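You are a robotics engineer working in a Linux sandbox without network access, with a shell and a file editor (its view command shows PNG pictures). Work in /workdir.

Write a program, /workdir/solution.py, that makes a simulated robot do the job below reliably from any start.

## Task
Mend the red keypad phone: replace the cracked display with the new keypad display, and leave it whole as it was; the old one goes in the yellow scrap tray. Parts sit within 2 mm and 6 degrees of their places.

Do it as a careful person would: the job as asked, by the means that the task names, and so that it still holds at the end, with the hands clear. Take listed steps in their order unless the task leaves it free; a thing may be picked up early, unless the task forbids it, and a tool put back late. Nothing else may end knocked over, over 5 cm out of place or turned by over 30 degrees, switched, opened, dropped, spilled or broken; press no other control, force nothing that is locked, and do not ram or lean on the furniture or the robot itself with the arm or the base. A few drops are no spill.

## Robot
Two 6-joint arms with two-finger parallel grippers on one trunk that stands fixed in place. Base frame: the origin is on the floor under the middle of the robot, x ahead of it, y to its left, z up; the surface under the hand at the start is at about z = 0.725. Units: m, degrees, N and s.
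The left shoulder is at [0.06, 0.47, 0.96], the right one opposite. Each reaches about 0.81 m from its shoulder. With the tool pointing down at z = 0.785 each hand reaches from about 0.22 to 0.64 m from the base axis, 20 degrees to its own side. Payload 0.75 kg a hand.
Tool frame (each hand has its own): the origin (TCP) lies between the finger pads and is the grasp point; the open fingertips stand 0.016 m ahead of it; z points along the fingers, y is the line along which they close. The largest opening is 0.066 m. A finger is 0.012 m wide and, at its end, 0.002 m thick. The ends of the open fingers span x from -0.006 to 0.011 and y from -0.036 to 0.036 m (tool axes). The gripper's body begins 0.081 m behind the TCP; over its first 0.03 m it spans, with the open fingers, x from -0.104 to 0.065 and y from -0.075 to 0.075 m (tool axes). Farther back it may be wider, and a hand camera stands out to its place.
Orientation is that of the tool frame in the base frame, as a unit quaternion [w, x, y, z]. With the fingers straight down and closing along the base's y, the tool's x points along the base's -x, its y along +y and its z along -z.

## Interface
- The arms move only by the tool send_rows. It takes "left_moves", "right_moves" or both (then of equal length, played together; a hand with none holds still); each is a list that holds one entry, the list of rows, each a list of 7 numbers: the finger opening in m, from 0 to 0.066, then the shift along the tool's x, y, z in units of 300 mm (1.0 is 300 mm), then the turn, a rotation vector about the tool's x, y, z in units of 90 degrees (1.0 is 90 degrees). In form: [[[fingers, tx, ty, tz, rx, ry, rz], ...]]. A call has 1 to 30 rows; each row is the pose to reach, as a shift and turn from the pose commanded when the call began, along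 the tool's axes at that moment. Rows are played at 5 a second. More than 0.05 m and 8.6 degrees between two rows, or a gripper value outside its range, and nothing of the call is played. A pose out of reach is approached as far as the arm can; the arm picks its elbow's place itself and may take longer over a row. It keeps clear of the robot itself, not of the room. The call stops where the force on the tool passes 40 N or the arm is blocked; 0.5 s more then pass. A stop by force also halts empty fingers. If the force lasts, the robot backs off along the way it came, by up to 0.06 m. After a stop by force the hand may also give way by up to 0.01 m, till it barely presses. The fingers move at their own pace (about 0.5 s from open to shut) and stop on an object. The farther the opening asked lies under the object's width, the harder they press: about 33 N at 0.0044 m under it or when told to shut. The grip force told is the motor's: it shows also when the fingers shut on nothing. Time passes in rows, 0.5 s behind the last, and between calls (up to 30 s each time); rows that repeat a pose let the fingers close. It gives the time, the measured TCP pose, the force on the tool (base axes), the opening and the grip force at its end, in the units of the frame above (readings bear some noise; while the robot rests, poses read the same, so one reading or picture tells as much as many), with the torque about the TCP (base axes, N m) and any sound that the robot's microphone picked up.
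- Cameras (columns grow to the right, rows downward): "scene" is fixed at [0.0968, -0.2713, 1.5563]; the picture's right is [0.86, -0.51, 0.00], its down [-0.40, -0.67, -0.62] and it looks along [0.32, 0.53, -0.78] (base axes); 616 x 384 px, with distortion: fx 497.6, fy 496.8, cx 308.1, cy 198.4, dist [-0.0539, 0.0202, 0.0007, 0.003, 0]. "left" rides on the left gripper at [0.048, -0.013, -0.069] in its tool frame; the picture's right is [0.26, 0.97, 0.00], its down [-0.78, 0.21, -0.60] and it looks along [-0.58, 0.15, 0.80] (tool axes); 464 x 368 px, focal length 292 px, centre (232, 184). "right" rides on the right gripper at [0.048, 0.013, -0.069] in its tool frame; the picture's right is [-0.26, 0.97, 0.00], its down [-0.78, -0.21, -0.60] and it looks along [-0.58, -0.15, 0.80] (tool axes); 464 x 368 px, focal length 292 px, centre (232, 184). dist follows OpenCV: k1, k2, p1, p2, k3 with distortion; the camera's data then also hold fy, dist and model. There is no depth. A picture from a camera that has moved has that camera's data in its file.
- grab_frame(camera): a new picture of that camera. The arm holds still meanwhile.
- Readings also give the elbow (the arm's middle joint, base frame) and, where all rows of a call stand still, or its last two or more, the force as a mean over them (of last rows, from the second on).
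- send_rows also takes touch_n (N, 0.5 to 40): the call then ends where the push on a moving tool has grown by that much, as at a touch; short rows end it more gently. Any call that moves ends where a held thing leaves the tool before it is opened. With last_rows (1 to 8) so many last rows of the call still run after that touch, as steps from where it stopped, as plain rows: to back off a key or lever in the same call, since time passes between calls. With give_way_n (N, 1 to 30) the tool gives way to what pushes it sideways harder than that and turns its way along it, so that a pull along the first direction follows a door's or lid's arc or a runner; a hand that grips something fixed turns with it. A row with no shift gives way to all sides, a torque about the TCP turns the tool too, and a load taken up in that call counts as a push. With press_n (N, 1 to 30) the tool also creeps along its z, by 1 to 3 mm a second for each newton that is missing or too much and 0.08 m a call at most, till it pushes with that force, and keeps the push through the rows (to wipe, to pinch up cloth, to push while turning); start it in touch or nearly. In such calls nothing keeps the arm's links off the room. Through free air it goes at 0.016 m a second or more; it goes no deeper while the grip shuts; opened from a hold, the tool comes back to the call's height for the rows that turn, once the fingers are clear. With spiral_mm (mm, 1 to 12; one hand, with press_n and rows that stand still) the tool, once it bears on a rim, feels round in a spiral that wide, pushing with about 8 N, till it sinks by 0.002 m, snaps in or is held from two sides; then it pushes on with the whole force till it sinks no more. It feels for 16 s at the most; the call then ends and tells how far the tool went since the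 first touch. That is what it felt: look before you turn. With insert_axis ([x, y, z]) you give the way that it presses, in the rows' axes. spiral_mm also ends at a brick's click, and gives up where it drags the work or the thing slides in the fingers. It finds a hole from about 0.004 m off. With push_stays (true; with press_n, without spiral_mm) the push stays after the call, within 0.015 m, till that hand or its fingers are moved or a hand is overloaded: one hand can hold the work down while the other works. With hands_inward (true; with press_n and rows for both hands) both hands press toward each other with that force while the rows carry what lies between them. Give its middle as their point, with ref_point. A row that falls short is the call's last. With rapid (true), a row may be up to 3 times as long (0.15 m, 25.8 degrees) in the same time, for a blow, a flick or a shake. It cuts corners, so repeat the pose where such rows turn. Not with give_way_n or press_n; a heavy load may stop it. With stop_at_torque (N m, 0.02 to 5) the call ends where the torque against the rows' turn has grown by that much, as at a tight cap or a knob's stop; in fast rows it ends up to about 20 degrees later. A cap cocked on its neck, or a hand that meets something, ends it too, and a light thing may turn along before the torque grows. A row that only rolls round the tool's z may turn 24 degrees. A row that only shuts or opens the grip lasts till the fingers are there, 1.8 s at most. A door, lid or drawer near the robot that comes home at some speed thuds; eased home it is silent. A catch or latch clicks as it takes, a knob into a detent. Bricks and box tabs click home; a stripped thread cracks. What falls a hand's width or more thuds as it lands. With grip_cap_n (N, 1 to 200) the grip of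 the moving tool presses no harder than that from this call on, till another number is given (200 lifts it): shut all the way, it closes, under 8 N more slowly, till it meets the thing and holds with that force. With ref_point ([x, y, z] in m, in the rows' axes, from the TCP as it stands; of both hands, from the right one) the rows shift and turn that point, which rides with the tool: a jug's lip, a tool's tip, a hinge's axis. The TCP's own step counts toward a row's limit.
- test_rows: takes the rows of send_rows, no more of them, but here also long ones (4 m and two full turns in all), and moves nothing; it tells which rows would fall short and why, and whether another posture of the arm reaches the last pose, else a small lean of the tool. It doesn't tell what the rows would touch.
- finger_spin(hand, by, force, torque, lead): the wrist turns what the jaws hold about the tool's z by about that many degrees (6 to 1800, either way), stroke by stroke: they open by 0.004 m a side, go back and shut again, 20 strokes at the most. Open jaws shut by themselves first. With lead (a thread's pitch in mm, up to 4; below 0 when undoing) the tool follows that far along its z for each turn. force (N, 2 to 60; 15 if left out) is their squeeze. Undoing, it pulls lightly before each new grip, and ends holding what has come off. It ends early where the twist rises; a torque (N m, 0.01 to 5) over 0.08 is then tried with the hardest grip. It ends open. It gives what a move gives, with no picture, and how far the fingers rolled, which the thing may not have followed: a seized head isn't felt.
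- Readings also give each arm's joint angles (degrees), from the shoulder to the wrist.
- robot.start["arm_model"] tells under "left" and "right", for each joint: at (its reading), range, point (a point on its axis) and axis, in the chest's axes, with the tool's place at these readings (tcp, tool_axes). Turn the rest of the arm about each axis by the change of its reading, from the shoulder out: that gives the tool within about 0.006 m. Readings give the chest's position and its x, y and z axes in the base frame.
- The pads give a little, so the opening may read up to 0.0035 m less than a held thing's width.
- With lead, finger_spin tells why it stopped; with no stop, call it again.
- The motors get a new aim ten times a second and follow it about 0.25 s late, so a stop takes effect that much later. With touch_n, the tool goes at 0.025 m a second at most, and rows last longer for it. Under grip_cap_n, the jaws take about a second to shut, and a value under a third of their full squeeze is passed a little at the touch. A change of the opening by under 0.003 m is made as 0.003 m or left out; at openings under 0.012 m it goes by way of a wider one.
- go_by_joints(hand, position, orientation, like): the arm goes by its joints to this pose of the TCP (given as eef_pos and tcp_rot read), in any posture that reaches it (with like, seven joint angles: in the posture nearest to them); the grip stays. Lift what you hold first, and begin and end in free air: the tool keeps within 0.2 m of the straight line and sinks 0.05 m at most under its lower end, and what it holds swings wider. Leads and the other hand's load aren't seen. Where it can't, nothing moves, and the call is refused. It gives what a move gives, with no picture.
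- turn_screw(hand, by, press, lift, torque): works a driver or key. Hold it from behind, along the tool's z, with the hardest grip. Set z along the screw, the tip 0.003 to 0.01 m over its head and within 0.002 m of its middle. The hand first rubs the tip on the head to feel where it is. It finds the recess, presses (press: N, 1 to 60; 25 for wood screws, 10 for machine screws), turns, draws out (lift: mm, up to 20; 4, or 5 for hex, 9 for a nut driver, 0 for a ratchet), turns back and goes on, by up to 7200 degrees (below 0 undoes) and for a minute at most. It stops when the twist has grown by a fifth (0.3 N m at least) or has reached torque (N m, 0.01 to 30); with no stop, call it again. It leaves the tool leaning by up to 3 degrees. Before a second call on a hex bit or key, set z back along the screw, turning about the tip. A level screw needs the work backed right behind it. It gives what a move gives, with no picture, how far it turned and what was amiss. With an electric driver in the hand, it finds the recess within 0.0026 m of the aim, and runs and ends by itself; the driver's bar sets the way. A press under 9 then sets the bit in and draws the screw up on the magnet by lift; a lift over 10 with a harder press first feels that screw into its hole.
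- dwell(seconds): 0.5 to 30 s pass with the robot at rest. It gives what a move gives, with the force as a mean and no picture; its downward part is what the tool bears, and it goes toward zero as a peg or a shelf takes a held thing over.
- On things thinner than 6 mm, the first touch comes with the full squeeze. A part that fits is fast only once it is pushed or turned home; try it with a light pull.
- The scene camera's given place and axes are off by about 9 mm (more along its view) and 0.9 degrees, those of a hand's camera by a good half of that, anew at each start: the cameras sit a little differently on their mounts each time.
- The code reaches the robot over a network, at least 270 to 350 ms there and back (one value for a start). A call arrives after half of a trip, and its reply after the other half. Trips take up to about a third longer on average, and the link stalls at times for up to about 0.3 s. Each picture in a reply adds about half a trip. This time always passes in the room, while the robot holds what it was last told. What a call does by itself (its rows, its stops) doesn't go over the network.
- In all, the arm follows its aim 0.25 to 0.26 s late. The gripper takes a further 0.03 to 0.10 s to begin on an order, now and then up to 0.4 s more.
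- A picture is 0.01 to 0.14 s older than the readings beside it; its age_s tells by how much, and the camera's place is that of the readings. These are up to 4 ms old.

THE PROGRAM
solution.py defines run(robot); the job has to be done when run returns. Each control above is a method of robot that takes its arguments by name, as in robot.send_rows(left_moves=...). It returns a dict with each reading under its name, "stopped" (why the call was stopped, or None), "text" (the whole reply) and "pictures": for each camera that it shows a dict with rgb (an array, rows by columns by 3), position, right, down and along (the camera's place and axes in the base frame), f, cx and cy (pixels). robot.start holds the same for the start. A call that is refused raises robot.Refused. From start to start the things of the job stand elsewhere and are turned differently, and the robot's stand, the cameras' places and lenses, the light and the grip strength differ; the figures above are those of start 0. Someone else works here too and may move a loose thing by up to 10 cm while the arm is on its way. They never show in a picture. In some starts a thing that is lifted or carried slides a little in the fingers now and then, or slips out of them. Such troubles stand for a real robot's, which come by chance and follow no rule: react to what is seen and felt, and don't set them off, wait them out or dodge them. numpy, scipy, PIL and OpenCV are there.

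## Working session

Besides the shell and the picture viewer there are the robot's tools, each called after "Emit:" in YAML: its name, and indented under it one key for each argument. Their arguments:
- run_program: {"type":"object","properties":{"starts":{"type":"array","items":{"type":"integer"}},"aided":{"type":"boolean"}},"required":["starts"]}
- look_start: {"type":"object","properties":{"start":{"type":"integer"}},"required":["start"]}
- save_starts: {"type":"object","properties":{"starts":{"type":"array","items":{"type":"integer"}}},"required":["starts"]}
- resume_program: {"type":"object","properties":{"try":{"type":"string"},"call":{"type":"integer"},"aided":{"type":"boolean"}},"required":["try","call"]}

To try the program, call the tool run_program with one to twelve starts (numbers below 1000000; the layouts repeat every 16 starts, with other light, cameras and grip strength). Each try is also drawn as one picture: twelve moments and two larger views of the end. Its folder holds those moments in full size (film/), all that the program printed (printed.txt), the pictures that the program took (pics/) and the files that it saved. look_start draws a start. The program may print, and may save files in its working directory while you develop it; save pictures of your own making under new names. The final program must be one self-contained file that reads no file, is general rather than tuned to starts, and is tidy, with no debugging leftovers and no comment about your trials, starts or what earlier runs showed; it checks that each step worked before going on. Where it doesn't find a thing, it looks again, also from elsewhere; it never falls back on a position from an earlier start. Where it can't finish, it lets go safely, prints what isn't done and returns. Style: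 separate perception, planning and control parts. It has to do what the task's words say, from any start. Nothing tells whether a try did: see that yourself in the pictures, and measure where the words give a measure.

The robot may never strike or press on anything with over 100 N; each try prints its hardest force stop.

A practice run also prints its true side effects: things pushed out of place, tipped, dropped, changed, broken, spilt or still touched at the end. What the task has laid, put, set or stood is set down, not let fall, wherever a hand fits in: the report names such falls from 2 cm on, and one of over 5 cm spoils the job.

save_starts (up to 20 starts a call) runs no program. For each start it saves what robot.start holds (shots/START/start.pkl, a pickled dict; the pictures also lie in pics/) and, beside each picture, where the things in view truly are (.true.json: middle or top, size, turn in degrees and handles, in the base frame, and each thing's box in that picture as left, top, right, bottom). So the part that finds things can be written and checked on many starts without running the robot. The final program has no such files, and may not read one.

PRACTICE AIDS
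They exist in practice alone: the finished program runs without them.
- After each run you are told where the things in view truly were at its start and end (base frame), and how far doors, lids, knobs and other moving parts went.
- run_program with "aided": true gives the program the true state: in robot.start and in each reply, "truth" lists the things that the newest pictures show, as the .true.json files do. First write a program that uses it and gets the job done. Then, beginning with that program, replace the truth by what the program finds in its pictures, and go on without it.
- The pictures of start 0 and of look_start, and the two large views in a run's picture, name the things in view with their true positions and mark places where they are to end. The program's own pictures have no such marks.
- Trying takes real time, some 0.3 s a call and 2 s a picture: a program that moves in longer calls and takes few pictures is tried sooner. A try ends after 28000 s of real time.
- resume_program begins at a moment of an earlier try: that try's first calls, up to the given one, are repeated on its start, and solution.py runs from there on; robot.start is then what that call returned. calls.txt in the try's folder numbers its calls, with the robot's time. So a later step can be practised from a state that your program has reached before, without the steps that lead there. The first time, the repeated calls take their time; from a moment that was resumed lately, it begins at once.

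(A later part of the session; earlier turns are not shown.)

Emit:
run_program:
  starts: [100,101,102,104,105,106,107,108,109,110,114,112]
  aided: true

```text
start 100: the program ran to its end; ended at 873 s after 555 calls; force stops 0; side effects: none; picture: runs/081_start100/film.png
truly, at the start (base frame, m): new keypad display middle [0.317, -0.075, 0.738], turned -90.0 degrees; grey keypad middle [0.293, 0.02, 0.763], turned -90.0 degrees; keypad phone body middle [0.32, 0.02, 0.753], turned -90.0 degrees; steel display bezel middle [0.342, 0.02, 0.76], turned -90.0 degrees; red front cover middle [0.32, 0.02, 0.76], turned -90.0 degrees; cracked display middle [0.342, 0.02, 0.758], turned -90.0 degrees; scrap top [0.332, -0.166, 0.733], turned -81.0 degrees; yellow scrap tray middle [0.332, -0.166, 0.74], turned -81.0 degrees; phone vice middle [0.32, 0.02, 0.742], turned -90.0 degrees; green repair mat middle [0.32, 0.02, 0.73], turned -90.0 degrees; red screwdriver middle [0.52, -0.137, 0.732], turned -86.0 degrees; charger switch middle [0.475, -0.3, 0.747], turned to -12.0 degrees (shut -12.0, open 12.0); spare battery middle [0.524, -0.055, 0.727], turned -88.0 degrees; battery charger middle [0.52, -0.27, 0.737], turned -90.0 degrees; spare battery middle [0.512, 0.03, 0.727], turned -93.0 degrees; spare battery middle [0.5, 0.115, 0.727], turned -84.0 degrees
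truly, at the end (base frame, m): new keypad display middle [0.341, 0.02, 0.758], turned -90.0 degrees; grey keypad middle [0.292, 0.02, 0.763], turned -90.0 degrees; keypad phone body middle [0.32, 0.02, 0.753], turned -90.0 degrees; steel display bezel middle [0.342, 0.02, 0.76], turned -91.0 degrees; red front cover middle [0.32, 0.02, 0.76], turned -90.0 degrees; charger switch middle [0.475, -0.3, 0.747], turned to -12.0 degrees (shut -12.0, open 12.0); battery charger middle [0.52, -0.27, 0.737], turned -90.0 degrees; yellow scrap tray middle [0.332, -0.166, 0.74], turned -81.0 degrees; stand rest middle [0.603, 0.442, 0.764], turned to 0.0 degrees (shut -15.0, open 30.0); cleaning brush middle [0.58, 0.525, 0.735], turned -136.0 degrees; phone stand middle [0.622, 0.43, 0.74], turned -152.0 degrees; red screwdriver middle [0.52, -0.137, 0.732], turned -86.0 degrees; green circuit board middle [0.606, 0.509, 0.726], turned -103.0 degrees; spare battery middle [0.5, 0.115, 0.727], turned -84.0 degrees; black cover plate middle [0.588, 0.588, 0.726], turned -111.0 degrees; bunch of keys middle [0.594, 0.591, 0.73], turned -110.0 degrees
truly, parts that move: charger switch turns from -12 (shut) to 12 (open) degrees: -12 at the start, -12 to -12 on the way, -12 at the end; stand rest turns from -15 (shut) to 30 (open) degrees: 0 at the start, 0 to 0 on the way, 0 at the end
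trouble: emulated drop
trouble: emulated drop
trouble: emulated drop
trouble: the keypad with the key board is not seen in the fingers

start 101: the program ran to its end; ended at 681 s after 470 calls; force stops 0; side effects: none; picture: runs/081_start101/film.png
truly, at the start (base frame, m): new keypad display middle [0.368, 0.025, 0.738], turned -90.0 degrees; grey keypad middle [0.343, 0.12, 0.763], turned -90.0 degrees; keypad phone body middle [0.37, 0.12, 0.753], turned -90.0 degrees; steel display bezel middle [0.392, 0.12, 0.76], turned -90.0 degrees; red front cover middle [0.37, 0.12, 0.76], turned -90.0 degrees; cracked display middle [0.392, 0.12, 0.758], turned -90.0 degrees; scrap top [0.37, -0.06, 0.733], turned -90.0 degrees; yellow scrap tray middle [0.37, -0.06, 0.74], turned -90.0 degrees; charger switch middle [0.525, -0.2, 0.747], turned to -12.0 degrees (shut -12.0, open 12.0); phone vice middle [0.37, 0.12, 0.742], turned -90.0 degrees; red screwdriver middle [0.57, -0.037, 0.732], turned -86.0 degrees; battery charger middle [0.57, -0.17, 0.737], turned -90.0 degrees; green repair mat middle [0.37, 0.12, 0.73], turned -90.0 degrees; spare battery middle [0.574, 0.045, 0.727], turned -88.0 degrees; spare battery middle [0.55, 0.215, 0.727], turned -84.0 degrees; spare battery middle [0.562, 0.13, 0.727], turned -93.0 degrees
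truly, at the end (base frame, m): new keypad display middle [0.391, 0.12, 0.758], turned -90.0 degrees; grey keypad middle [0.342, 0.12, 0.763], turned -90.0 degrees; keypad phone body middle [0.37, 0.12, 0.753], turned -90.0 degrees; steel display bezel middle [0.391, 0.12, 0.76], turned -90.0 degrees; red front cover middle [0.37, 0.12, 0.76], turned -90.0 degrees; cracked display middle [0.371, -0.059, 0.735], turned -138.0 degrees; scrap top [0.37, -0.06, 0.733], turned -90.0 degrees; heat knob middle [0.563, -0.507, 0.761], turned to 0.0 degrees (shut 0.0, open 120.0); charger switch middle [0.525, -0.2, 0.747], turned to -12.0 degrees (shut -12.0, open 12.0); phone vice middle [0.37, 0.12, 0.742], turned -90.0 degrees; green repair mat middle [0.37, 0.12, 0.73], turned -90.0 degrees; spare battery middle [0.55, 0.215, 0.727], turned -84.0 degrees; battery charger middle [0.57, -0.17, 0.737], turned -90.0 degrees; yellow scrap tray middle [0.37, -0.06, 0.74], turned -90.0 degrees; stand rest middle [0.653, 0.542, 0.764], turned to 0.0 degrees (shut -15.0, open 30.0); spare battery middle [0.562, 0.13, 0.727], turned -93.0 degrees
truly, parts that move: charger switch turns from -12 (shut) to 12 (open) degrees: -12 at the start, -12 to -12 on the way, -12 at the end; heat knob turns from 0 (shut) to 120 (open) degrees: 0 at the start, 0 to 0 on the way, 0 at the end; stand rest turns from -15 (shut) to 30 (open) degrees: 0 at the start, 0 to 0 on the way, 0 at the end
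trouble: emulated drop
trouble: emulated drop
trouble: emulated drop

start 102: the program ran to its end; ended at 626 s after 405 calls; force stops 0; side effects: none; picture: runs/081_start102/film.png
truly, at the start (base frame, m): new keypad display middle [0.417, -0.025, 0.738], turned -90.0 degrees; grey keypad middle [0.393, 0.07, 0.763], turned -90.0 degrees; keypad phone body middle [0.42, 0.07, 0.753], turned -90.0 degrees; steel display bezel middle [0.442, 0.07, 0.76], turned -90.0 degrees; red front cover middle [0.42, 0.07, 0.76], turned -90.0 degrees; cracked display middle [0.442, 0.07, 0.758], turned -90.0 degrees; scrap top [0.325, -0.052, 0.733], turned 5.0 degrees; yellow scrap tray middle [0.325, -0.052, 0.74], turned 5.0 degrees; charger switch middle [0.575, -0.25, 0.747], turned to -12.0 degrees (shut -12.0, open 12.0); phone vice middle [0.42, 0.07, 0.742], turned -90.0 degrees; red screwdriver middle [0.62, -0.087, 0.732], turned -86.0 degrees; battery charger middle [0.62, -0.22, 0.737], turned -90.0 degrees; green repair mat middle [0.42, 0.07, 0.73], turned -90.0 degrees; spare battery middle [0.624, -0.005, 0.727], turned -88.0 degrees; spare battery middle [0.6, 0.165, 0.727], turned -84.0 degrees; spare battery middle [0.612, 0.08, 0.727], turned -93.0 degrees
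truly, at the end (base frame, m): new keypad display middle [0.441, 0.07, 0.758], turned -90.0 degrees; grey keypad middle [0.392, 0.07, 0.763], turned -90.0 degrees; keypad phone body middle [0.42, 0.07, 0.753], turned -90.0 degrees; steel display bezel middle [0.441, 0.07, 0.76], turned -90.0 degrees; red front cover middle [0.42, 0.07, 0.76], turned -90.0 degrees; cracked display middle [0.335, -0.027, 0.735], turned -81.0 degrees; scrap top [0.325, -0.052, 0.733], turned 5.0 degrees; heat knob middle [0.613, -0.557, 0.761], turned to 0.0 degrees (shut 0.0, open 120.0); phone vice middle [0.42, 0.07, 0.742], turned -90.0 degrees; green repair mat middle [0.42, 0.07, 0.73], turned -90.0 degrees; battery charger middle [0.62, -0.22, 0.737], turned -90.0 degrees; yellow scrap tray middle [0.325, -0.052, 0.74], turned 5.0 degrees; spare battery middle [0.6, 0.165, 0.727], turned -84.0 degrees; stand rest middle [0.703, 0.492, 0.764], turned to 0.0 degrees (shut -15.0, open 30.0)
truly, parts that move: charger switch turns from -12 (shut) to 12 (open) degrees: -12 at the start, -12 to -12 on the way, -12 at the end; stand rest turns from -15 (shut) to 30 (open) degrees: 0 at the start, 0 to 0 on the way, 0 at the end; heat knob turns from 0 (shut) to 120 (open) degrees: 0 at the start, 0 to 0 on the way, 0 at the end
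trouble: emulated drop
trouble: emulated drop
trouble: the bezel is not where it was expected
trouble: emulated drop

start 104: the program ran to its end; ended at 911 s after 586 calls; force stops 0; side effects: none; picture: runs/081_start104/film.png
truly, at the start (base frame, m): new keypad display middle [0.367, -0.125, 0.738], turned -90.0 degrees; grey keypad middle [0.342, -0.03, 0.763], turned -90.0 degrees; keypad phone body middle [0.37, -0.03, 0.753], turned -90.0 degrees; steel display bezel middle [0.391, -0.03, 0.76], turned -90.0 degrees; red front cover middle [0.37, -0.03, 0.76], turned -90.0 degrees; cracked display middle [0.391, -0.03, 0.758], turned -90.0 degrees; scrap top [0.37, -0.21, 0.733], turned -90.0 degrees; yellow scrap tray middle [0.37, -0.21, 0.74], turned -90.0 degrees; phone vice middle [0.37, -0.03, 0.742], turned -90.0 degrees; green repair mat middle [0.37, -0.03, 0.73], turned -90.0 degrees; charger switch middle [0.525, -0.35, 0.747], turned to -12.0 degrees (shut -12.0, open 12.0); red screwdriver middle [0.57, -0.187, 0.732], turned -86.0 degrees; spare battery middle [0.55, 0.065, 0.727], turned -84.0 degrees; battery charger middle [0.57, -0.32, 0.737], turned -90.0 degrees; spare battery middle [0.562, -0.02, 0.727], turned -93.0 degrees; spare battery middle [0.574, -0.105, 0.727], turned -88.0 degrees
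truly, at the end (base frame, m): new keypad display middle [0.391, -0.03, 0.758], turned -90.0 degrees; grey keypad middle [0.342, -0.03, 0.763], turned -90.0 degrees; keypad phone body middle [0.37, -0.03, 0.753], turned -90.0 degrees; steel display bezel middle [0.392, -0.03, 0.76], turned -90.0 degrees; red front cover middle [0.37, -0.03, 0.76], turned -90.0 degrees; cracked display middle [0.374, -0.209, 0.735], turned -138.0 degrees; scrap top [0.37, -0.21, 0.733], turned -90.0 degrees; yellow scrap tray middle [0.37, -0.21, 0.74], turned -90.0 degrees; charger switch middle [0.525, -0.35, 0.747], turned to -12.0 degrees (shut -12.0, open 12.0); battery charger middle [0.57, -0.32, 0.737], turned -90.0 degrees; stand rest middle [0.653, 0.392, 0.764], turned to 0.0 degrees (shut -15.0, open 30.0); red screwdriver middle [0.57, -0.187, 0.732], turned -86.0 degrees; black cover plate middle [0.638, 0.538, 0.726], turned -111.0 degrees; phone vice middle [0.37, -0.03, 0.742], turned -90.0 degrees; bunch of keys middle [0.644, 0.541, 0.73], turned -110.0 degrees; key lanyard middle [0.664, 0.519, 0.732]
truly, parts that move: charger switch turns from -12 (shut) to 12 (open) degrees: -12 at the start, -12 to -12 on the way, -12 at the end; stand rest turns from -15 (shut) to 30 (open) degrees: 0 at the start, 0 to 0 on the way, 0 at the end
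trouble: emulated drop
trouble: a move ended early (out of reach)
trouble: a move ended early (out of reach)
trouble: a move ended early (out of reach)
trouble: emulated drop
trouble: emulated drop
trouble: a move ended early (stopped in row 7 (right hand): the held thing left the tool; the commanded pose is now the measured one)

start 105: the program ran to its end; ended at 1885 s after 1262 calls; force stops 0; side effects: none; picture: runs/081_start105/film.png
truly, at the start (base frame, m): new keypad display middle [0.467, -0.125, 0.738], turned -90.0 degrees; grey keypad middle [0.442, -0.03, 0.763], turned -90.0 degrees; keypad phone body middle [0.47, -0.03, 0.753], turned -90.0 degrees; red front cover middle [0.47, -0.03, 0.76], turned -90.0 degrees; cracked display middle [0.491, -0.03, 0.758], turned -90.0 degrees; scrap top [0.47, -0.21, 0.733], turned -90.0 degrees; yellow scrap tray middle [0.47, -0.21, 0.74], turned -90.0 degrees; phone vice middle [0.47, -0.03, 0.742], turned -90.0 degrees; green repair mat middle [0.47, -0.03, 0.73], turned -90.0 degrees; charger switch middle [0.625, -0.35, 0.747], turned to -12.0 degrees (shut -12.0, open 12.0); battery charger middle [0.67, -0.32, 0.737], turned -90.0 degrees; spare battery middle [0.65, 0.065, 0.727], turned -84.0 degrees; red screwdriver middle [0.67, -0.187, 0.732], turned -86.0 degrees; spare battery middle [0.662, -0.02, 0.727], turned -93.0 degrees; spare battery middle [0.674, -0.105, 0.727], turned -88.0 degrees; yellow cleaning sponge middle [0.765, 0.015, 0.733]
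truly, at the end (base frame, m): white key board middle [0.432, -0.055, 0.76], turned -94.0 degrees; grey keypad middle [0.461, 0.039, 0.731], turned -89.0 degrees; keypad phone body middle [0.472, -0.038, 0.753], turned -88.0 degrees; red front cover middle [0.496, 0.093, 0.737], turned -93.0 degrees; cracked display middle [0.474, -0.209, 0.735], turned -150.0 degrees; scrap top [0.472, -0.213, 0.733], turned -90.0 degrees; yellow scrap tray middle [0.472, -0.213, 0.74], turned -90.0 degrees; charger switch middle [0.625, -0.35, 0.747], turned to -12.0 degrees (shut -12.0, open 12.0); battery charger middle [0.67, -0.32, 0.737], turned -90.0 degrees; phone vice middle [0.472, -0.038, 0.742], turned -88.0 degrees; red screwdriver middle [0.67, -0.187, 0.732], turned -86.0 degrees
truly, parts that move: charger switch turns from -12 (shut) to 12 (open) degrees: -12 at the start, -12 to -12 on the way, -12 at the end; heat knob turns from 0 (shut) to 120 (open) degrees: 0 at the start, 0 to 0 on the way, 0 at the end; stand rest turns from -15 (shut) to 30 (open) degrees: 0 at the start, 0 to 0 on the way, 0 at the end
trouble: the cover does not come off
trouble: emulated drop
trouble: the fingers do not get round the cover
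trouble: the keypad with the key board is not where it was expected
trouble: the fingers do not get round the keypad with the key board
trouble: the fingers do not get round the keypad with the key board
trouble: the fingers do not get round the keypad with the key board
trouble: the left hand does not come up
trouble: the fingers do not get round the keypad with the key board
trouble: the fingers do not get round the keypad with the key board
trouble: emulated drop
trouble: emulated drop
trouble: the fingers do not get round the keypad with the key board
trouble: the fingers do not get round the keypad with the key board
trouble: the fingers do not get round the keypad with the key board
trouble: no hand can lay the keypad with the key board aside
trouble: the fingers do not get round the keypad with the key board
trouble: the fingers do not get round the keypad with the key board
trouble: the fingers do not get round the keypad with the key board
trouble: the fingers do not get round the keypad with the key board
trouble: the cover is not where it was expected
trouble: the fingers do not get round the keypad with the key board
trouble: the cover is not where it was expected
not done: fit the keypad with the key board
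not done: fit the cover

start 106: the program ran to its end; ended at 887 s after 588 calls; force stops 0; side effects: none; picture: runs/081_start106/film.png
truly, at the start (base frame, m): new keypad display middle [0.517, 0.025, 0.738], turned -90.0 degrees; grey keypad middle [0.492, 0.12, 0.763], turned -90.0 degrees; keypad phone body middle [0.52, 0.12, 0.753], turned -90.0 degrees; steel display bezel middle [0.541, 0.12, 0.76], turned -90.0 degrees; red front cover middle [0.52, 0.12, 0.76], turned -90.0 degrees; cracked display middle [0.541, 0.12, 0.758], turned -90.0 degrees; scrap top [0.52, -0.06, 0.733], turned -90.0 degrees; phone vice middle [0.52, 0.12, 0.742], turned -90.0 degrees; green repair mat middle [0.52, 0.12, 0.73], turned -90.0 degrees; yellow scrap tray middle [0.52, -0.06, 0.74], turned -90.0 degrees; spare battery middle [0.7, 0.215, 0.727], turned -84.0 degrees; spare battery middle [0.712, 0.13, 0.727], turned -93.0 degrees
truly, at the end (base frame, m): new keypad display middle [0.542, 0.12, 0.758], turned -90.0 degrees; grey keypad middle [0.492, 0.12, 0.763], turned -90.0 degrees; keypad phone body middle [0.52, 0.12, 0.753], turned -90.0 degrees; steel display bezel middle [0.542, 0.12, 0.76], turned -88.0 degrees; red front cover middle [0.52, 0.12, 0.76], turned -90.0 degrees; cracked display middle [0.521, -0.056, 0.735], turned -54.0 degrees; scrap top [0.52, -0.06, 0.733], turned -90.0 degrees; phone vice middle [0.52, 0.12, 0.742], turned -90.0 degrees; green repair mat middle [0.52, 0.12, 0.73], turned -90.0 degrees; yellow scrap tray middle [0.52, -0.06, 0.74], turned -90.0 degrees; charger switch middle [0.675, -0.2, 0.747], turned to -12.0 degrees (shut -12.0, open 12.0)
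truly, parts that move: charger switch turns from -12 (shut) to 12 (open) degrees: -12 at the start, -12 to -12 on the way, -12 at the end; stand rest turns from -15 (shut) to 30 (open) degrees: 0 at the start, 0 to 0 on the way, 0 at the end
trouble: emulated drop
trouble: a move ended early (stopped in row 3 (left hand): the held thing left the tool; the commanded pose is now the measured one)
trouble: the fingers do not get round the cracked display
trouble: emulated drop
trouble: emulated drop
trouble: a move ended early (stopped in row 13 (left hand): the held thing left the tool; the commanded pose is now the measured one)

start 107: the program ran to its end; ended at 684 s after 494 calls; force stops 0; side effects: none; picture: runs/081_start107/film.png
truly, at the start (base frame, m): new keypad display middle [0.417, 0.025, 0.738], turned -90.0 degrees; grey keypad middle [0.392, 0.12, 0.763], turned -90.0 degrees; keypad phone body middle [0.42, 0.12, 0.753], turned -90.0 degrees; red front cover middle [0.42, 0.12, 0.76], turned -90.0 degrees; cracked display middle [0.441, 0.12, 0.758], turned -90.0 degrees; scrap top [0.42, -0.06, 0.733], turned -90.0 degrees; yellow scrap tray middle [0.42, -0.06, 0.74], turned -90.0 degrees; spare battery middle [0.6, 0.215, 0.727], turned -84.0 degrees; phone vice middle [0.42, 0.12, 0.742], turned -90.0 degrees; green repair mat middle [0.42, 0.12, 0.73], turned -90.0 degrees; spare battery middle [0.612, 0.13, 0.727], turned -93.0 degrees; stand rest middle [0.703, 0.542, 0.764], turned to 0.0 degrees (shut -15.0, open 30.0); charger switch middle [0.575, -0.2, 0.747], turned to -12.0 degrees (shut -12.0, open 12.0); yellow cleaning sponge middle [0.715, 0.165, 0.733]; phone stand middle [0.722, 0.53, 0.74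], turned -152.0 degrees; red screwdriver middle [0.62, -0.037, 0.732], turned -86.0 degrees
truly, at the end (base frame, m): new keypad display middle [0.443, 0.119, 0.758], turned -90.0 degrees; grey keypad middle [0.394, 0.119, 0.763], turned -90.0 degrees; keypad phone body middle [0.422, 0.118, 0.753], turned -90.0 degrees; steel display bezel middle [0.443, 0.118, 0.76], turned -90.0 degrees; red front cover middle [0.422, 0.118, 0.76], turned -90.0 degrees; cracked display middle [0.423, -0.06, 0.735], turned -138.0 degrees; phone vice middle [0.422, 0.118, 0.742], turned -90.0 degrees; green repair mat middle [0.421, 0.119, 0.73], turned -90.0 degrees; heat knob middle [0.613, -0.507, 0.761], turned to 0.0 degrees (shut 0.0, open 120.0); spare battery middle [0.6, 0.215, 0.727], turned -84.0 degrees; yellow scrap tray middle [0.42, -0.06, 0.74], turned -90.0 degrees; battery charger middle [0.62, -0.17, 0.737], turned -90.0 degrees; spare battery middle [0.612, 0.13, 0.727], turned -93.0 degrees
truly, parts that move: stand rest turns from -15 (shut) to 30 (open) degrees: 0 at the start, 0 to 0 on the way, 0 at the end; charger switch turns from -12 (shut) to 12 (open) degrees: -12 at the start, -12 to -12 on the way, -12 at the end; heat knob turns from 0 (shut) to 120 (open) degrees: 0 at the start, 0 to 0 on the way, 0 at the end
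trouble: emulated drop
trouble: emulated drop
trouble: emulated drop
trouble: the fingers do not get round the bezel

start 108: the program ran to its end; ended at 713 s after 461 calls; force stops 0; side effects: none; picture: runs/081_start108/film.png
truly, at the start (base frame, m): new keypad display middle [0.418, 0.075, 0.738], turned -90.0 degrees; grey keypad middle [0.393, 0.17, 0.763], turned -90.0 degrees; keypad phone body middle [0.42, 0.17, 0.753], turned -90.0 degrees; steel display bezel middle [0.442, 0.17, 0.76], turned -90.0 degrees; red front cover middle [0.42, 0.17, 0.76], turned -90.0 degrees; cracked display middle [0.442, 0.17, 0.758], turned -90.0 degrees; scrap top [0.42, -0.01, 0.733], turned -90.0 degrees; yellow scrap tray middle [0.42, -0.01, 0.74], turned -90.0 degrees; phone vice middle [0.42, 0.17, 0.742], turned -90.0 degrees; green repair mat middle [0.42, 0.17, 0.73], turned -90.0 degrees; charger switch middle [0.575, -0.15, 0.747], turned to -12.0 degrees (shut -12.0, open 12.0); spare battery middle [0.6, 0.265, 0.727], turned -84.0 degrees; red screwdriver middle [0.62, 0.013, 0.732], turned -86.0 degrees; battery charger middle [0.62, -0.12, 0.737], turned -90.0 degrees; spare battery middle [0.624, 0.095, 0.727], turned -88.0 degrees
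truly, at the end (base frame, m): new keypad display middle [0.441, 0.17, 0.758], turned -90.0 degrees; grey keypad middle [0.392, 0.17, 0.763], turned -90.0 degrees; keypad phone body middle [0.42, 0.17, 0.753], turned -90.0 degrees; steel display bezel middle [0.441, 0.17, 0.76], turned -91.0 degrees; red front cover middle [0.42, 0.17, 0.76], turned -90.0 degrees; cracked display middle [0.423, -0.012, 0.735], turned -138.0 degrees; scrap top [0.42, -0.01, 0.733], turned -90.0 degrees; phone vice middle [0.42, 0.17, 0.742], turned -90.0 degrees; green repair mat middle [0.42, 0.17, 0.73], turned -90.0 degrees; heat knob middle [0.613, -0.457, 0.761], turned to 0.0 degrees (shut 0.0, open 120.0); spare battery middle [0.6, 0.265, 0.727], turned -84.0 degrees; charger switch middle [0.575, -0.15, 0.747], turned to -12.0 degrees (shut -12.0, open 12.0); spare battery middle [0.612, 0.18, 0.727], turned -93.0 degrees
truly, parts that move: charger switch turns from -12 (shut) to 12 (open) degrees: -12 at the start, -12 to -12 on the way, -12 at the end; stand rest turns from -15 (shut) to 30 (open) degrees: 0 at the start, 0 to 0 on the way, 0 at the end; heat knob turns from 0 (shut) to 120 (open) degrees: 0 at the start, 0 to 0 on the way, 0 at the end
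trouble: emulated drop
trouble: emulated drop
trouble: emulated drop

start 109: the program ran to its end; ended at 632 s after 425 calls; force stops 0; side effects: none; picture: runs/081_start109/film.png
truly, at the start (base frame, m): new keypad display middle [0.417, -0.125, 0.738], turned -90.0 degrees; grey keypad middle [0.392, -0.03, 0.763], turned -90.0 degrees; keypad phone body middle [0.42, -0.03, 0.753], turned -90.0 degrees; red front cover middle [0.42, -0.03, 0.76], turned -90.0 degrees; cracked display middle [0.441, -0.03, 0.758], turned -90.0 degrees; scrap top [0.331, -0.156, 0.733], turned -179.0 degrees; yellow scrap tray middle [0.331, -0.156, 0.74], turned -179.0 degrees; phone vice middle [0.42, -0.03, 0.742], turned -90.0 degrees; green repair mat middle [0.42, -0.03, 0.73], turned -90.0 degrees; charger switch middle [0.575, -0.35, 0.747], turned to -12.0 degrees (shut -12.0, open 12.0); red screwdriver middle [0.62, -0.187, 0.732], turned -86.0 degrees; spare battery middle [0.6, 0.065, 0.727], turned -84.0 degrees; battery charger middle [0.62, -0.32, 0.737], turned -90.0 degrees; spare battery middle [0.612, -0.02, 0.727], turned -93.0 degrees; spare battery middle [0.624, -0.105, 0.727], turned -88.0 degrees
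truly, at the end (base frame, m): new keypad display middle [0.441, -0.03, 0.758], turned -90.0 degrees; grey keypad middle [0.392, -0.03, 0.763], turned -90.0 degrees; keypad phone body middle [0.42, -0.03, 0.753], turned -90.0 degrees; red front cover middle [0.42, -0.03, 0.76], turned -91.0 degrees; cracked display middle [0.332, -0.153, 0.735], turned -166.0 degrees; scrap top [0.33, -0.156, 0.733], turned -178.0 degrees; charger switch middle [0.575, -0.35, 0.747], turned to -12.0 degrees (shut -12.0, open 12.0); yellow scrap tray middle [0.33, -0.156, 0.74], turned -178.0 degrees; battery charger middle [0.62, -0.32, 0.737], turned -90.0 degrees; red screwdriver middle [0.62, -0.187, 0.732], turned -86.0 degrees; stand rest middle [0.703, 0.392, 0.764], turned to 0.0 degrees (shut -15.0, open 30.0); phone vice middle [0.42, -0.03, 0.742], turned -90.0 degrees; cleaning brush middle [0.68, 0.475, 0.735], turned -136.0 degrees; green repair mat middle [0.42, -0.03, 0.73], turned -90.0 degrees
truly, parts that move: charger switch turns from -12 (shut) to 12 (open) degrees: -12 at the start, -12 to -12 on the way, -12 at the end; stand rest turns from -15 (shut) to 30 (open) degrees: 0 at the start, 0 to 0 on the way, 0 at the end
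trouble: emulated drop
trouble: emulated drop
trouble: emulated drop
trouble: no hand can lay the new display aside

start 110: the program ran to its end; ended at 1570 s after 1136 calls; force stops 0; side effects: none; picture: runs/081_start110/film.png
truly, at the start (base frame, m): new keypad display middle [0.467, -0.025, 0.738], turned -90.0 degrees; grey keypad middle [0.443, 0.07, 0.763], turned -90.0 degrees; keypad phone body middle [0.47, 0.07, 0.753], turned -90.0 degrees; steel display bezel middle [0.492, 0.07, 0.76], turned -90.0 degrees; red front cover middle [0.47, 0.07, 0.76], turned -90.0 degrees; cracked display middle [0.492, 0.07, 0.758], turned -90.0 degrees; scrap top [0.47, -0.11, 0.733], turned -90.0 degrees; yellow scrap tray middle [0.47, -0.11, 0.74], turned -90.0 degrees; phone vice middle [0.47, 0.07, 0.742], turned -90.0 degrees; green repair mat middle [0.47, 0.07, 0.73], turned -90.0 degrees; spare battery middle [0.65, 0.165, 0.727], turned -84.0 degrees; spare battery middle [0.662, 0.08, 0.727], turned -93.0 degrees; charger switch middle [0.625, -0.25, 0.747], turned to -12.0 degrees (shut -12.0, open 12.0); red screwdriver middle [0.67, -0.087, 0.732], turned -86.0 degrees; spare battery middle [0.674, -0.005, 0.727], turned -88.0 degrees; battery charger middle [0.67, -0.22, 0.737], turned -90.0 degrees
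truly, at the end (base frame, m): new keypad display middle [0.495, 0.066, 0.758], turned -89.0 degrees; white key board middle [0.466, 0.132, 0.732], turned -91.0 degrees; grey keypad middle [0.444, 0.068, 0.759], turned -89.0 degrees; keypad phone body middle [0.474, 0.065, 0.753], turned -89.0 degrees; steel display bezel middle [0.495, 0.065, 0.76], turned -89.0 degrees; red front cover middle [0.475, 0.21, 0.733], turned -90.0 degrees; cracked display middle [0.476, -0.115, 0.735], turned -138.0 degrees; scrap top [0.472, -0.112, 0.733], turned -90.0 degrees; yellow scrap tray middle [0.472, -0.112, 0.74], turned -90.0 degrees; charger switch middle [0.625, -0.25, 0.747], turned to -12.0 degrees (shut -12.0, open 12.0); green repair mat middle [0.472, 0.068, 0.73], turned -90.0 degrees; phone vice middle [0.474, 0.065, 0.742], turned -89.0 degrees; heat knob middle [0.663, -0.557, 0.761], turned to 0.0 degrees (shut 0.0, open 120.0); battery charger middle [0.67, -0.22, 0.737], turned -90.0 degrees
truly, parts that move: charger switch turns from -12 (shut) to 12 (open) degrees: -12 at the start, -12 to -12 on the way, -12 at the end; heat knob turns from 0 (shut) to 120 (open) degrees: 0 at the start, 0 to 0 on the way, 0 at the end
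trouble: emulated drop
trouble: emulated drop
trouble: emulated drop
trouble: the fingers do not get round the keypad with the key board
trouble: the fingers do not get round the keypad with the key board
trouble: the fingers do not get round the keypad with the key board
trouble: the fingers do not get round the keypad with the key board
trouble: the fingers do not get round the keypad with the key board
trouble: the fingers do not get round the keypad with the key board
trouble: the fingers do not get round the keypad with the key board
trouble: the fingers do not get round the keypad with the key board
trouble: the fingers do not get round the keypad with the key board
trouble: the fingers do not get round the keypad with the key board
trouble: the fingers do not get round the keypad with the key board
trouble: the fingers do not get round the keypad with the key board
trouble: the fingers do not get round the keypad with the key board
trouble: the fingers do not get round the keypad with the key board
trouble: the fingers do not get round the keypad with the key board
trouble: the fingers do not get round the keypad with the key board
trouble: the fingers do not get round the keypad with the key board
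trouble: the fingers do not get round the keypad with the key board
trouble: the fingers do not get round the keypad with the key board
trouble: the fingers do not get round the keypad with the key board
not done: fit the keypad with the key board
not done: fit the cover

start 114: the program ran to its end; ended at 667 s after 431 calls; force stops 0; side effects: none; picture: runs/081_start114/film.png
truly, at the start (base frame, m): new keypad display middle [0.367, -0.075, 0.738], turned -90.0 degrees; grey keypad middle [0.342, 0.02, 0.763], turned -90.0 degrees; keypad phone body middle [0.37, 0.02, 0.753], turned -90.0 degrees; steel display bezel middle [0.391, 0.02, 0.76], turned -90.0 degrees; red front cover middle [0.37, 0.02, 0.76], turned -90.0 degrees; cracked display middle [0.391, 0.02, 0.758], turned -90.0 degrees; scrap top [0.37, -0.16, 0.733], turned -90.0 degrees; charger switch middle [0.525, -0.3, 0.747], turned to -12.0 degrees (shut -12.0, open 12.0); yellow scrap tray middle [0.37, -0.16, 0.74], turned -90.0 degrees; battery charger middle [0.57, -0.27, 0.737], turned -90.0 degrees; red screwdriver middle [0.57, -0.137, 0.732], turned -86.0 degrees; phone vice middle [0.37, 0.02, 0.742], turned -90.0 degrees; green repair mat middle [0.37, 0.02, 0.73], turned -90.0 degrees; spare battery middle [0.574, -0.055, 0.727], turned -88.0 degrees; battery charger cord middle [0.729, -0.262, 0.734]; battery charger plug middle [0.808, -0.27, 0.8], turned -90.0 degrees
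truly, at the end (base frame, m): new keypad display middle [0.391, 0.02, 0.758], turned -90.0 degrees; grey keypad middle [0.342, 0.02, 0.763], turned -91.0 degrees; steel display bezel middle [0.391, 0.02, 0.76], turned -89.0 degrees; red front cover middle [0.37, 0.02, 0.76], turned -90.0 degrees; cracked display middle [0.38, -0.148, 0.735], turned -126.0 degrees; scrap top [0.37, -0.16, 0.733], turned -90.0 degrees; charger switch middle [0.525, -0.3, 0.747], turned to -12.0 degrees (shut -12.0, open 12.0); yellow scrap tray middle [0.37, -0.16, 0.74], turned -90.0 degrees; battery charger middle [0.57, -0.27, 0.737], turned -90.0 degrees; stand rest middle [0.653, 0.442, 0.764], turned to 0.0 degrees (shut -15.0, open 30.0); heat knob middle [0.563, -0.607, 0.761], turned to 0.0 degrees (shut 0.0, open 120.0); red screwdriver middle [0.57, -0.137, 0.732], turned -86.0 degrees; phone stand middle [0.672, 0.43, 0.74], turned -152.0 degrees; spare battery middle [0.55, 0.115, 0.727], turned -84.0 degrees; phone vice middle [0.37, 0.02, 0.742], turned -90.0 degrees; green repair mat middle [0.37, 0.02, 0.73], turned -90.0 degrees
truly, parts that move: charger switch turns from -12 (shut) to 12 (open) degrees: -12 at the start, -12 to -12 on the way, -12 at the end; heat knob turns from 0 (shut) to 120 (open) degrees: 0 at the start, 0 to 0 on the way, 0 at the end; stand rest turns from -15 (shut) to 30 (open) degrees: 0 at the start, 0 to 0 on the way, 0 at the end
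trouble: emulated drop
trouble: emulated drop
trouble: emulated drop

start 112: the program ran to its end; ended at 550 s after 364 calls; force stops 0; side effects: none; picture: runs/081_start112/film.png
truly, at the start (base frame, m): new keypad display middle [0.368, 0.075, 0.738], turned -90.0 degrees; grey keypad middle [0.343, 0.17, 0.763], turned -90.0 degrees; keypad phone body middle [0.37, 0.17, 0.753], turned -90.0 degrees; steel display bezel middle [0.392, 0.17, 0.76], turned -90.0 degrees; red front cover middle [0.37, 0.17, 0.76], turned -90.0 degrees; cracked display middle [0.392, 0.17, 0.758], turned -90.0 degrees; scrap top [0.37, -0.01, 0.733], turned -90.0 degrees; spare battery middle [0.55, 0.265, 0.727], turned -84.0 degrees; phone vice middle [0.37, 0.17, 0.742], turned -90.0 degrees; spare battery middle [0.562, 0.18, 0.727], turned -93.0 degrees; green repair mat middle [0.37, 0.17, 0.73], turned -90.0 degrees; yellow scrap tray middle [0.37, -0.01, 0.74], turned -90.0 degrees; yellow cleaning sponge middle [0.665, 0.215, 0.733]; stand rest middle [0.653, 0.592, 0.764], turned to 0.0 degrees (shut -15.0, open 30.0); keypad leaflet middle [0.795, 0.258, 0.858], turned -90.0 degrees; phone stand middle [0.672, 0.58, 0.74], turned -152.0 degrees
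truly, at the end (base frame, m): new keypad display middle [0.391, 0.17, 0.758], turned -90.0 degrees; grey keypad middle [0.342, 0.17, 0.763], turned -90.0 degrees; keypad phone body middle [0.37, 0.17, 0.753], turned -90.0 degrees; steel display bezel middle [0.391, 0.17, 0.76], turned -90.0 degrees; red front cover middle [0.37, 0.17, 0.76], turned -90.0 degrees; cracked display middle [0.371, -0.011, 0.735], turned -138.0 degrees; scrap top [0.37, -0.01, 0.733], turned -90.0 degrees; phone vice middle [0.37, 0.17, 0.742], turned -90.0 degrees; green repair mat middle [0.37, 0.17, 0.73], turned -90.0 degrees; heat knob middle [0.563, -0.457, 0.761], turned to 0.0 degrees (shut 0.0, open 120.0); spare battery middle [0.55, 0.265, 0.727], turned -84.0 degrees; spare battery middle [0.562, 0.18, 0.727], turned -93.0 degrees; battery charger middle [0.57, -0.12, 0.737], turned -90.0 degrees; stand rest middle [0.653, 0.592, 0.764], turned to 0.0 degrees (shut -15.0, open 30.0); yellow cleaning sponge middle [0.665, 0.215, 0.733]; yellow scrap tray middle [0.37, -0.01, 0.74], turned -90.0 degrees
truly, parts that move: stand rest turns from -15 (shut) to 30 (open) degrees: 0 at the start, 0 to 0 on the way, 0 at the end; heat knob turns from 0 (shut) to 120 (open) degrees: 0 at the start, 0 to 0 on the way, 0 at the end; charger switch turns from -12 (shut) to 12 (open) degrees: -12 at the start, -12 to -12 on the way, -12 at the end
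trouble: emulated drop
trouble: emulated drop
trouble: emulated drop
```

```bash
cd /workdir; for s in 105 110; do echo "== $s"; grep -E "^(STEP|DROP|TROUBLE|FOLLOW|PLAN)|truth (white|grey)" runs/081_start$s/log.txt | cut -c1-120 | head -34; done; grep -h "^DROP keypad" runs/081*/log.txt | wc -l;  grep -h "^DROP" runs/081*/log.txt | wc -l
```

```text
== 105
STEP 0 survey scrap tray call 0 t 0.0
STEP 1 survey new display call 7 t 11.3
STEP 2 take_off cover call 9 t 13.5
PLAN parking cover left pinch 0 lean 33 z 5.1 op 66 [  0. 143.   0.] cost 28.5 spare [30, 30, 27, 141] clear [120, 120, 
TROUBLE the cover does not come off
      truth grey keypad [0.441, -0.028, 0.763] -90.0 0
STEP 3 take_off cover call 86 t 118.3
PLAN parking cover left pinch 0 lean 33 z 5.1 op 66 [  0. 143.   0.] cost 26.7 spare [33, 33, 30, 148] clear [118, 119, 
DROP cover at [-2.44 10.6  48.12]
TROUBLE emulated drop
      truth grey keypad [0.442, 0.004, 0.773] 88.0 111
STEP 4 take_off cover call 109 t 152.6
PLAN parking cover left pinch 5 lean 12 z 1.3 op 21 [-10. 143.   0.] cost 21.4 spare [69, 40] clear [170, 175] swing [14
TROUBLE the fingers do not get round the cover
      truth white key board [0.441, -0.037, 0.759] -92.0 3
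      truth grey keypad [0.441, 0.013, 0.743] -86.0 17
STEP 5 take_off cover call 140 t 202.6
PLAN parking cover left pinch 5 lean 0 z 0.3 op 21 [-10. 143.   0.] cost 19.7 spare [101, 74] clear [159, 175] swing [-3
STEP 6 take_off keypad with the key board call 186 t 284.8
PLAN parking keypad with the key board right pinch 0 lean 15 z 3.4 op 56 [-60. -77.   0.] cost 9.4 spare [58, 58, 52, 13
TROUBLE the keypad with the key board is not where it was expected
      truth white key board [0.442, -0.037, 0.76] -92.0 3
      truth grey keypad [0.443, 0.01, 0.743] -88.0 0
STEP 7 take_off keypad with the key board call 194 t 299.6
PLAN parking keypad with the key board left pinch 5 lean 12 z 3.9 op 58 [-10.  78.   0.] cost 68.6 spare [62, 58] clear 
PLAN parking keypad with the key board left pinch 5 lean 12 z 3.9 op 58 [-10.  78.   0.] cost 50.3 spare [52, 57] clear 
TROUBLE the fingers do not get round the keypad with the key board
      truth white key board [0.442, -0.038, 0.759] -92.0 3
      truth grey keypad [0.443, 0.009, 0.743] -88.0 0
STEP 8 take_off keypad with the key board call 266 t 407.0
PLAN parking keypad with the key board left pinch 5 lean 30 z 4.6 op 54 [-10.  78.   0.] cost 66.3 spare [90, 97] clear 
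TROUBLE the fingers do not get round the keypad with the key board
      truth white key board [0.442, -0.039, 0.759] -91.0 3
      truth grey keypad [0.443, 0.008, 0.743] -87.0 0
== 110
STEP 0 survey scrap tray call 0 t 0.0
STEP 1 survey new display call 7 t 10.8
STEP 2 take_off cover call 9 t 12.9
PLAN parking cover left pinch 0 lean 12 z 3.5 op 66 [  0. 143.   0.] cost 5.8 spare [65, 65, 60, 156] clear [133, 133, 1
DROP cover at [ 1.66 53.47 49.45]
TROUBLE emulated drop
      truth grey keypad [0.442, 0.07, 0.763] -90.0 0
STEP 3 take_off cover call 29 t 42.0
PLAN parking cover left pinch 5 lean 12 z 1.3 op 21 [  0. 143.   0.] cost 14.2 spare [108, 94] clear [182, 183] swing [1
STEP 4 take_off keypad with the key board call 64 t 101.9
PLAN parking keypad with the key board left pinch 0 lean 9 z 2.9 op 56 [ 0. 78.  0.] cost 3.1 spare [79, 79, 71, 111] cl
STEP 5 take_off bezel call 101 t 154.7
PLAN parking bezel left pinch 0 lean 15 z 1.6 op 59 [  0. 203.   0.] cost 9.1 spare [57, 57, 49, 201] clear [154, 154, 1
STEP 6 scrap cracked display call 144 t 211.4
PLAN scrapping cracked display left pinch 0 lean 33 z 4.9 op 54 [   9.91 -188.39  -47.5 ] cost 26.2 spare [99, 40] clear
STEP 7 fit new display call 187 t 268.3
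PLAN fitting new display left pinch 0 lean 30 z 4.7 op 47 [24.  0.  0.] cost 21.2 spare [25, 91, 85] clear [120, 141, 14
STEP 8 fit bezel call 235 t 334.0
PLAN fitting bezel left pinch 0 lean 15 z 1.6 op 52 [24.  0.  0.] cost 0.9 spare [200, 57, 50] clear [132, 154, 158] swi
DROP bezel at [19.87 50.5  47.19]
TROUBLE emulated drop
      truth grey keypad [0.474, 0.147, 0.736] -90.0 0
STEP 9 fit bezel call 254 t 363.2
PLAN parking bezel left pinch 7 lean 12 z 1.3 op 14 [  0. 203.   0.] cost 13.8 spare [103, 202] clear [152, 134] swing [
PLAN fitting bezel left pinch 0 lean 24 z 2.3 op 52 [24.  0.  0.] cost 4.9 spare [228, 79, 72] clear [122, 145, 148] swi
STEP 10 fit keypad with the key board call 347 t 496.7
PLAN fitting keypad with the key board left pinch 0 lean 9 z 2.9 op 49 [-29.5   0.    0. ] cost 0.0 spare [111, 78, 70] 
DROP keypad with the key board at [-21.01  27.42  48.31]
TROUBLE emulated drop
      truth white key board [0.458, 0.115, 0.742] -90.0 37
      truth grey keypad [0.465, 0.127, 0.741] -85.0 33
STEP 11 fit keypad with the key board call 366 t 524.4
PLAN parking keypad with the key board left pinch 5 lean 12 z 1.3 op 58 [-10.  78.   0.] cost 13.6 spare [125, 59] clear
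PLAN parking keypad with the key board left pinch 5 lean 12 z 1.3 op 58 [-10.  78.   0.] cost 13.0 spare [123, 59] clear
6
36
```

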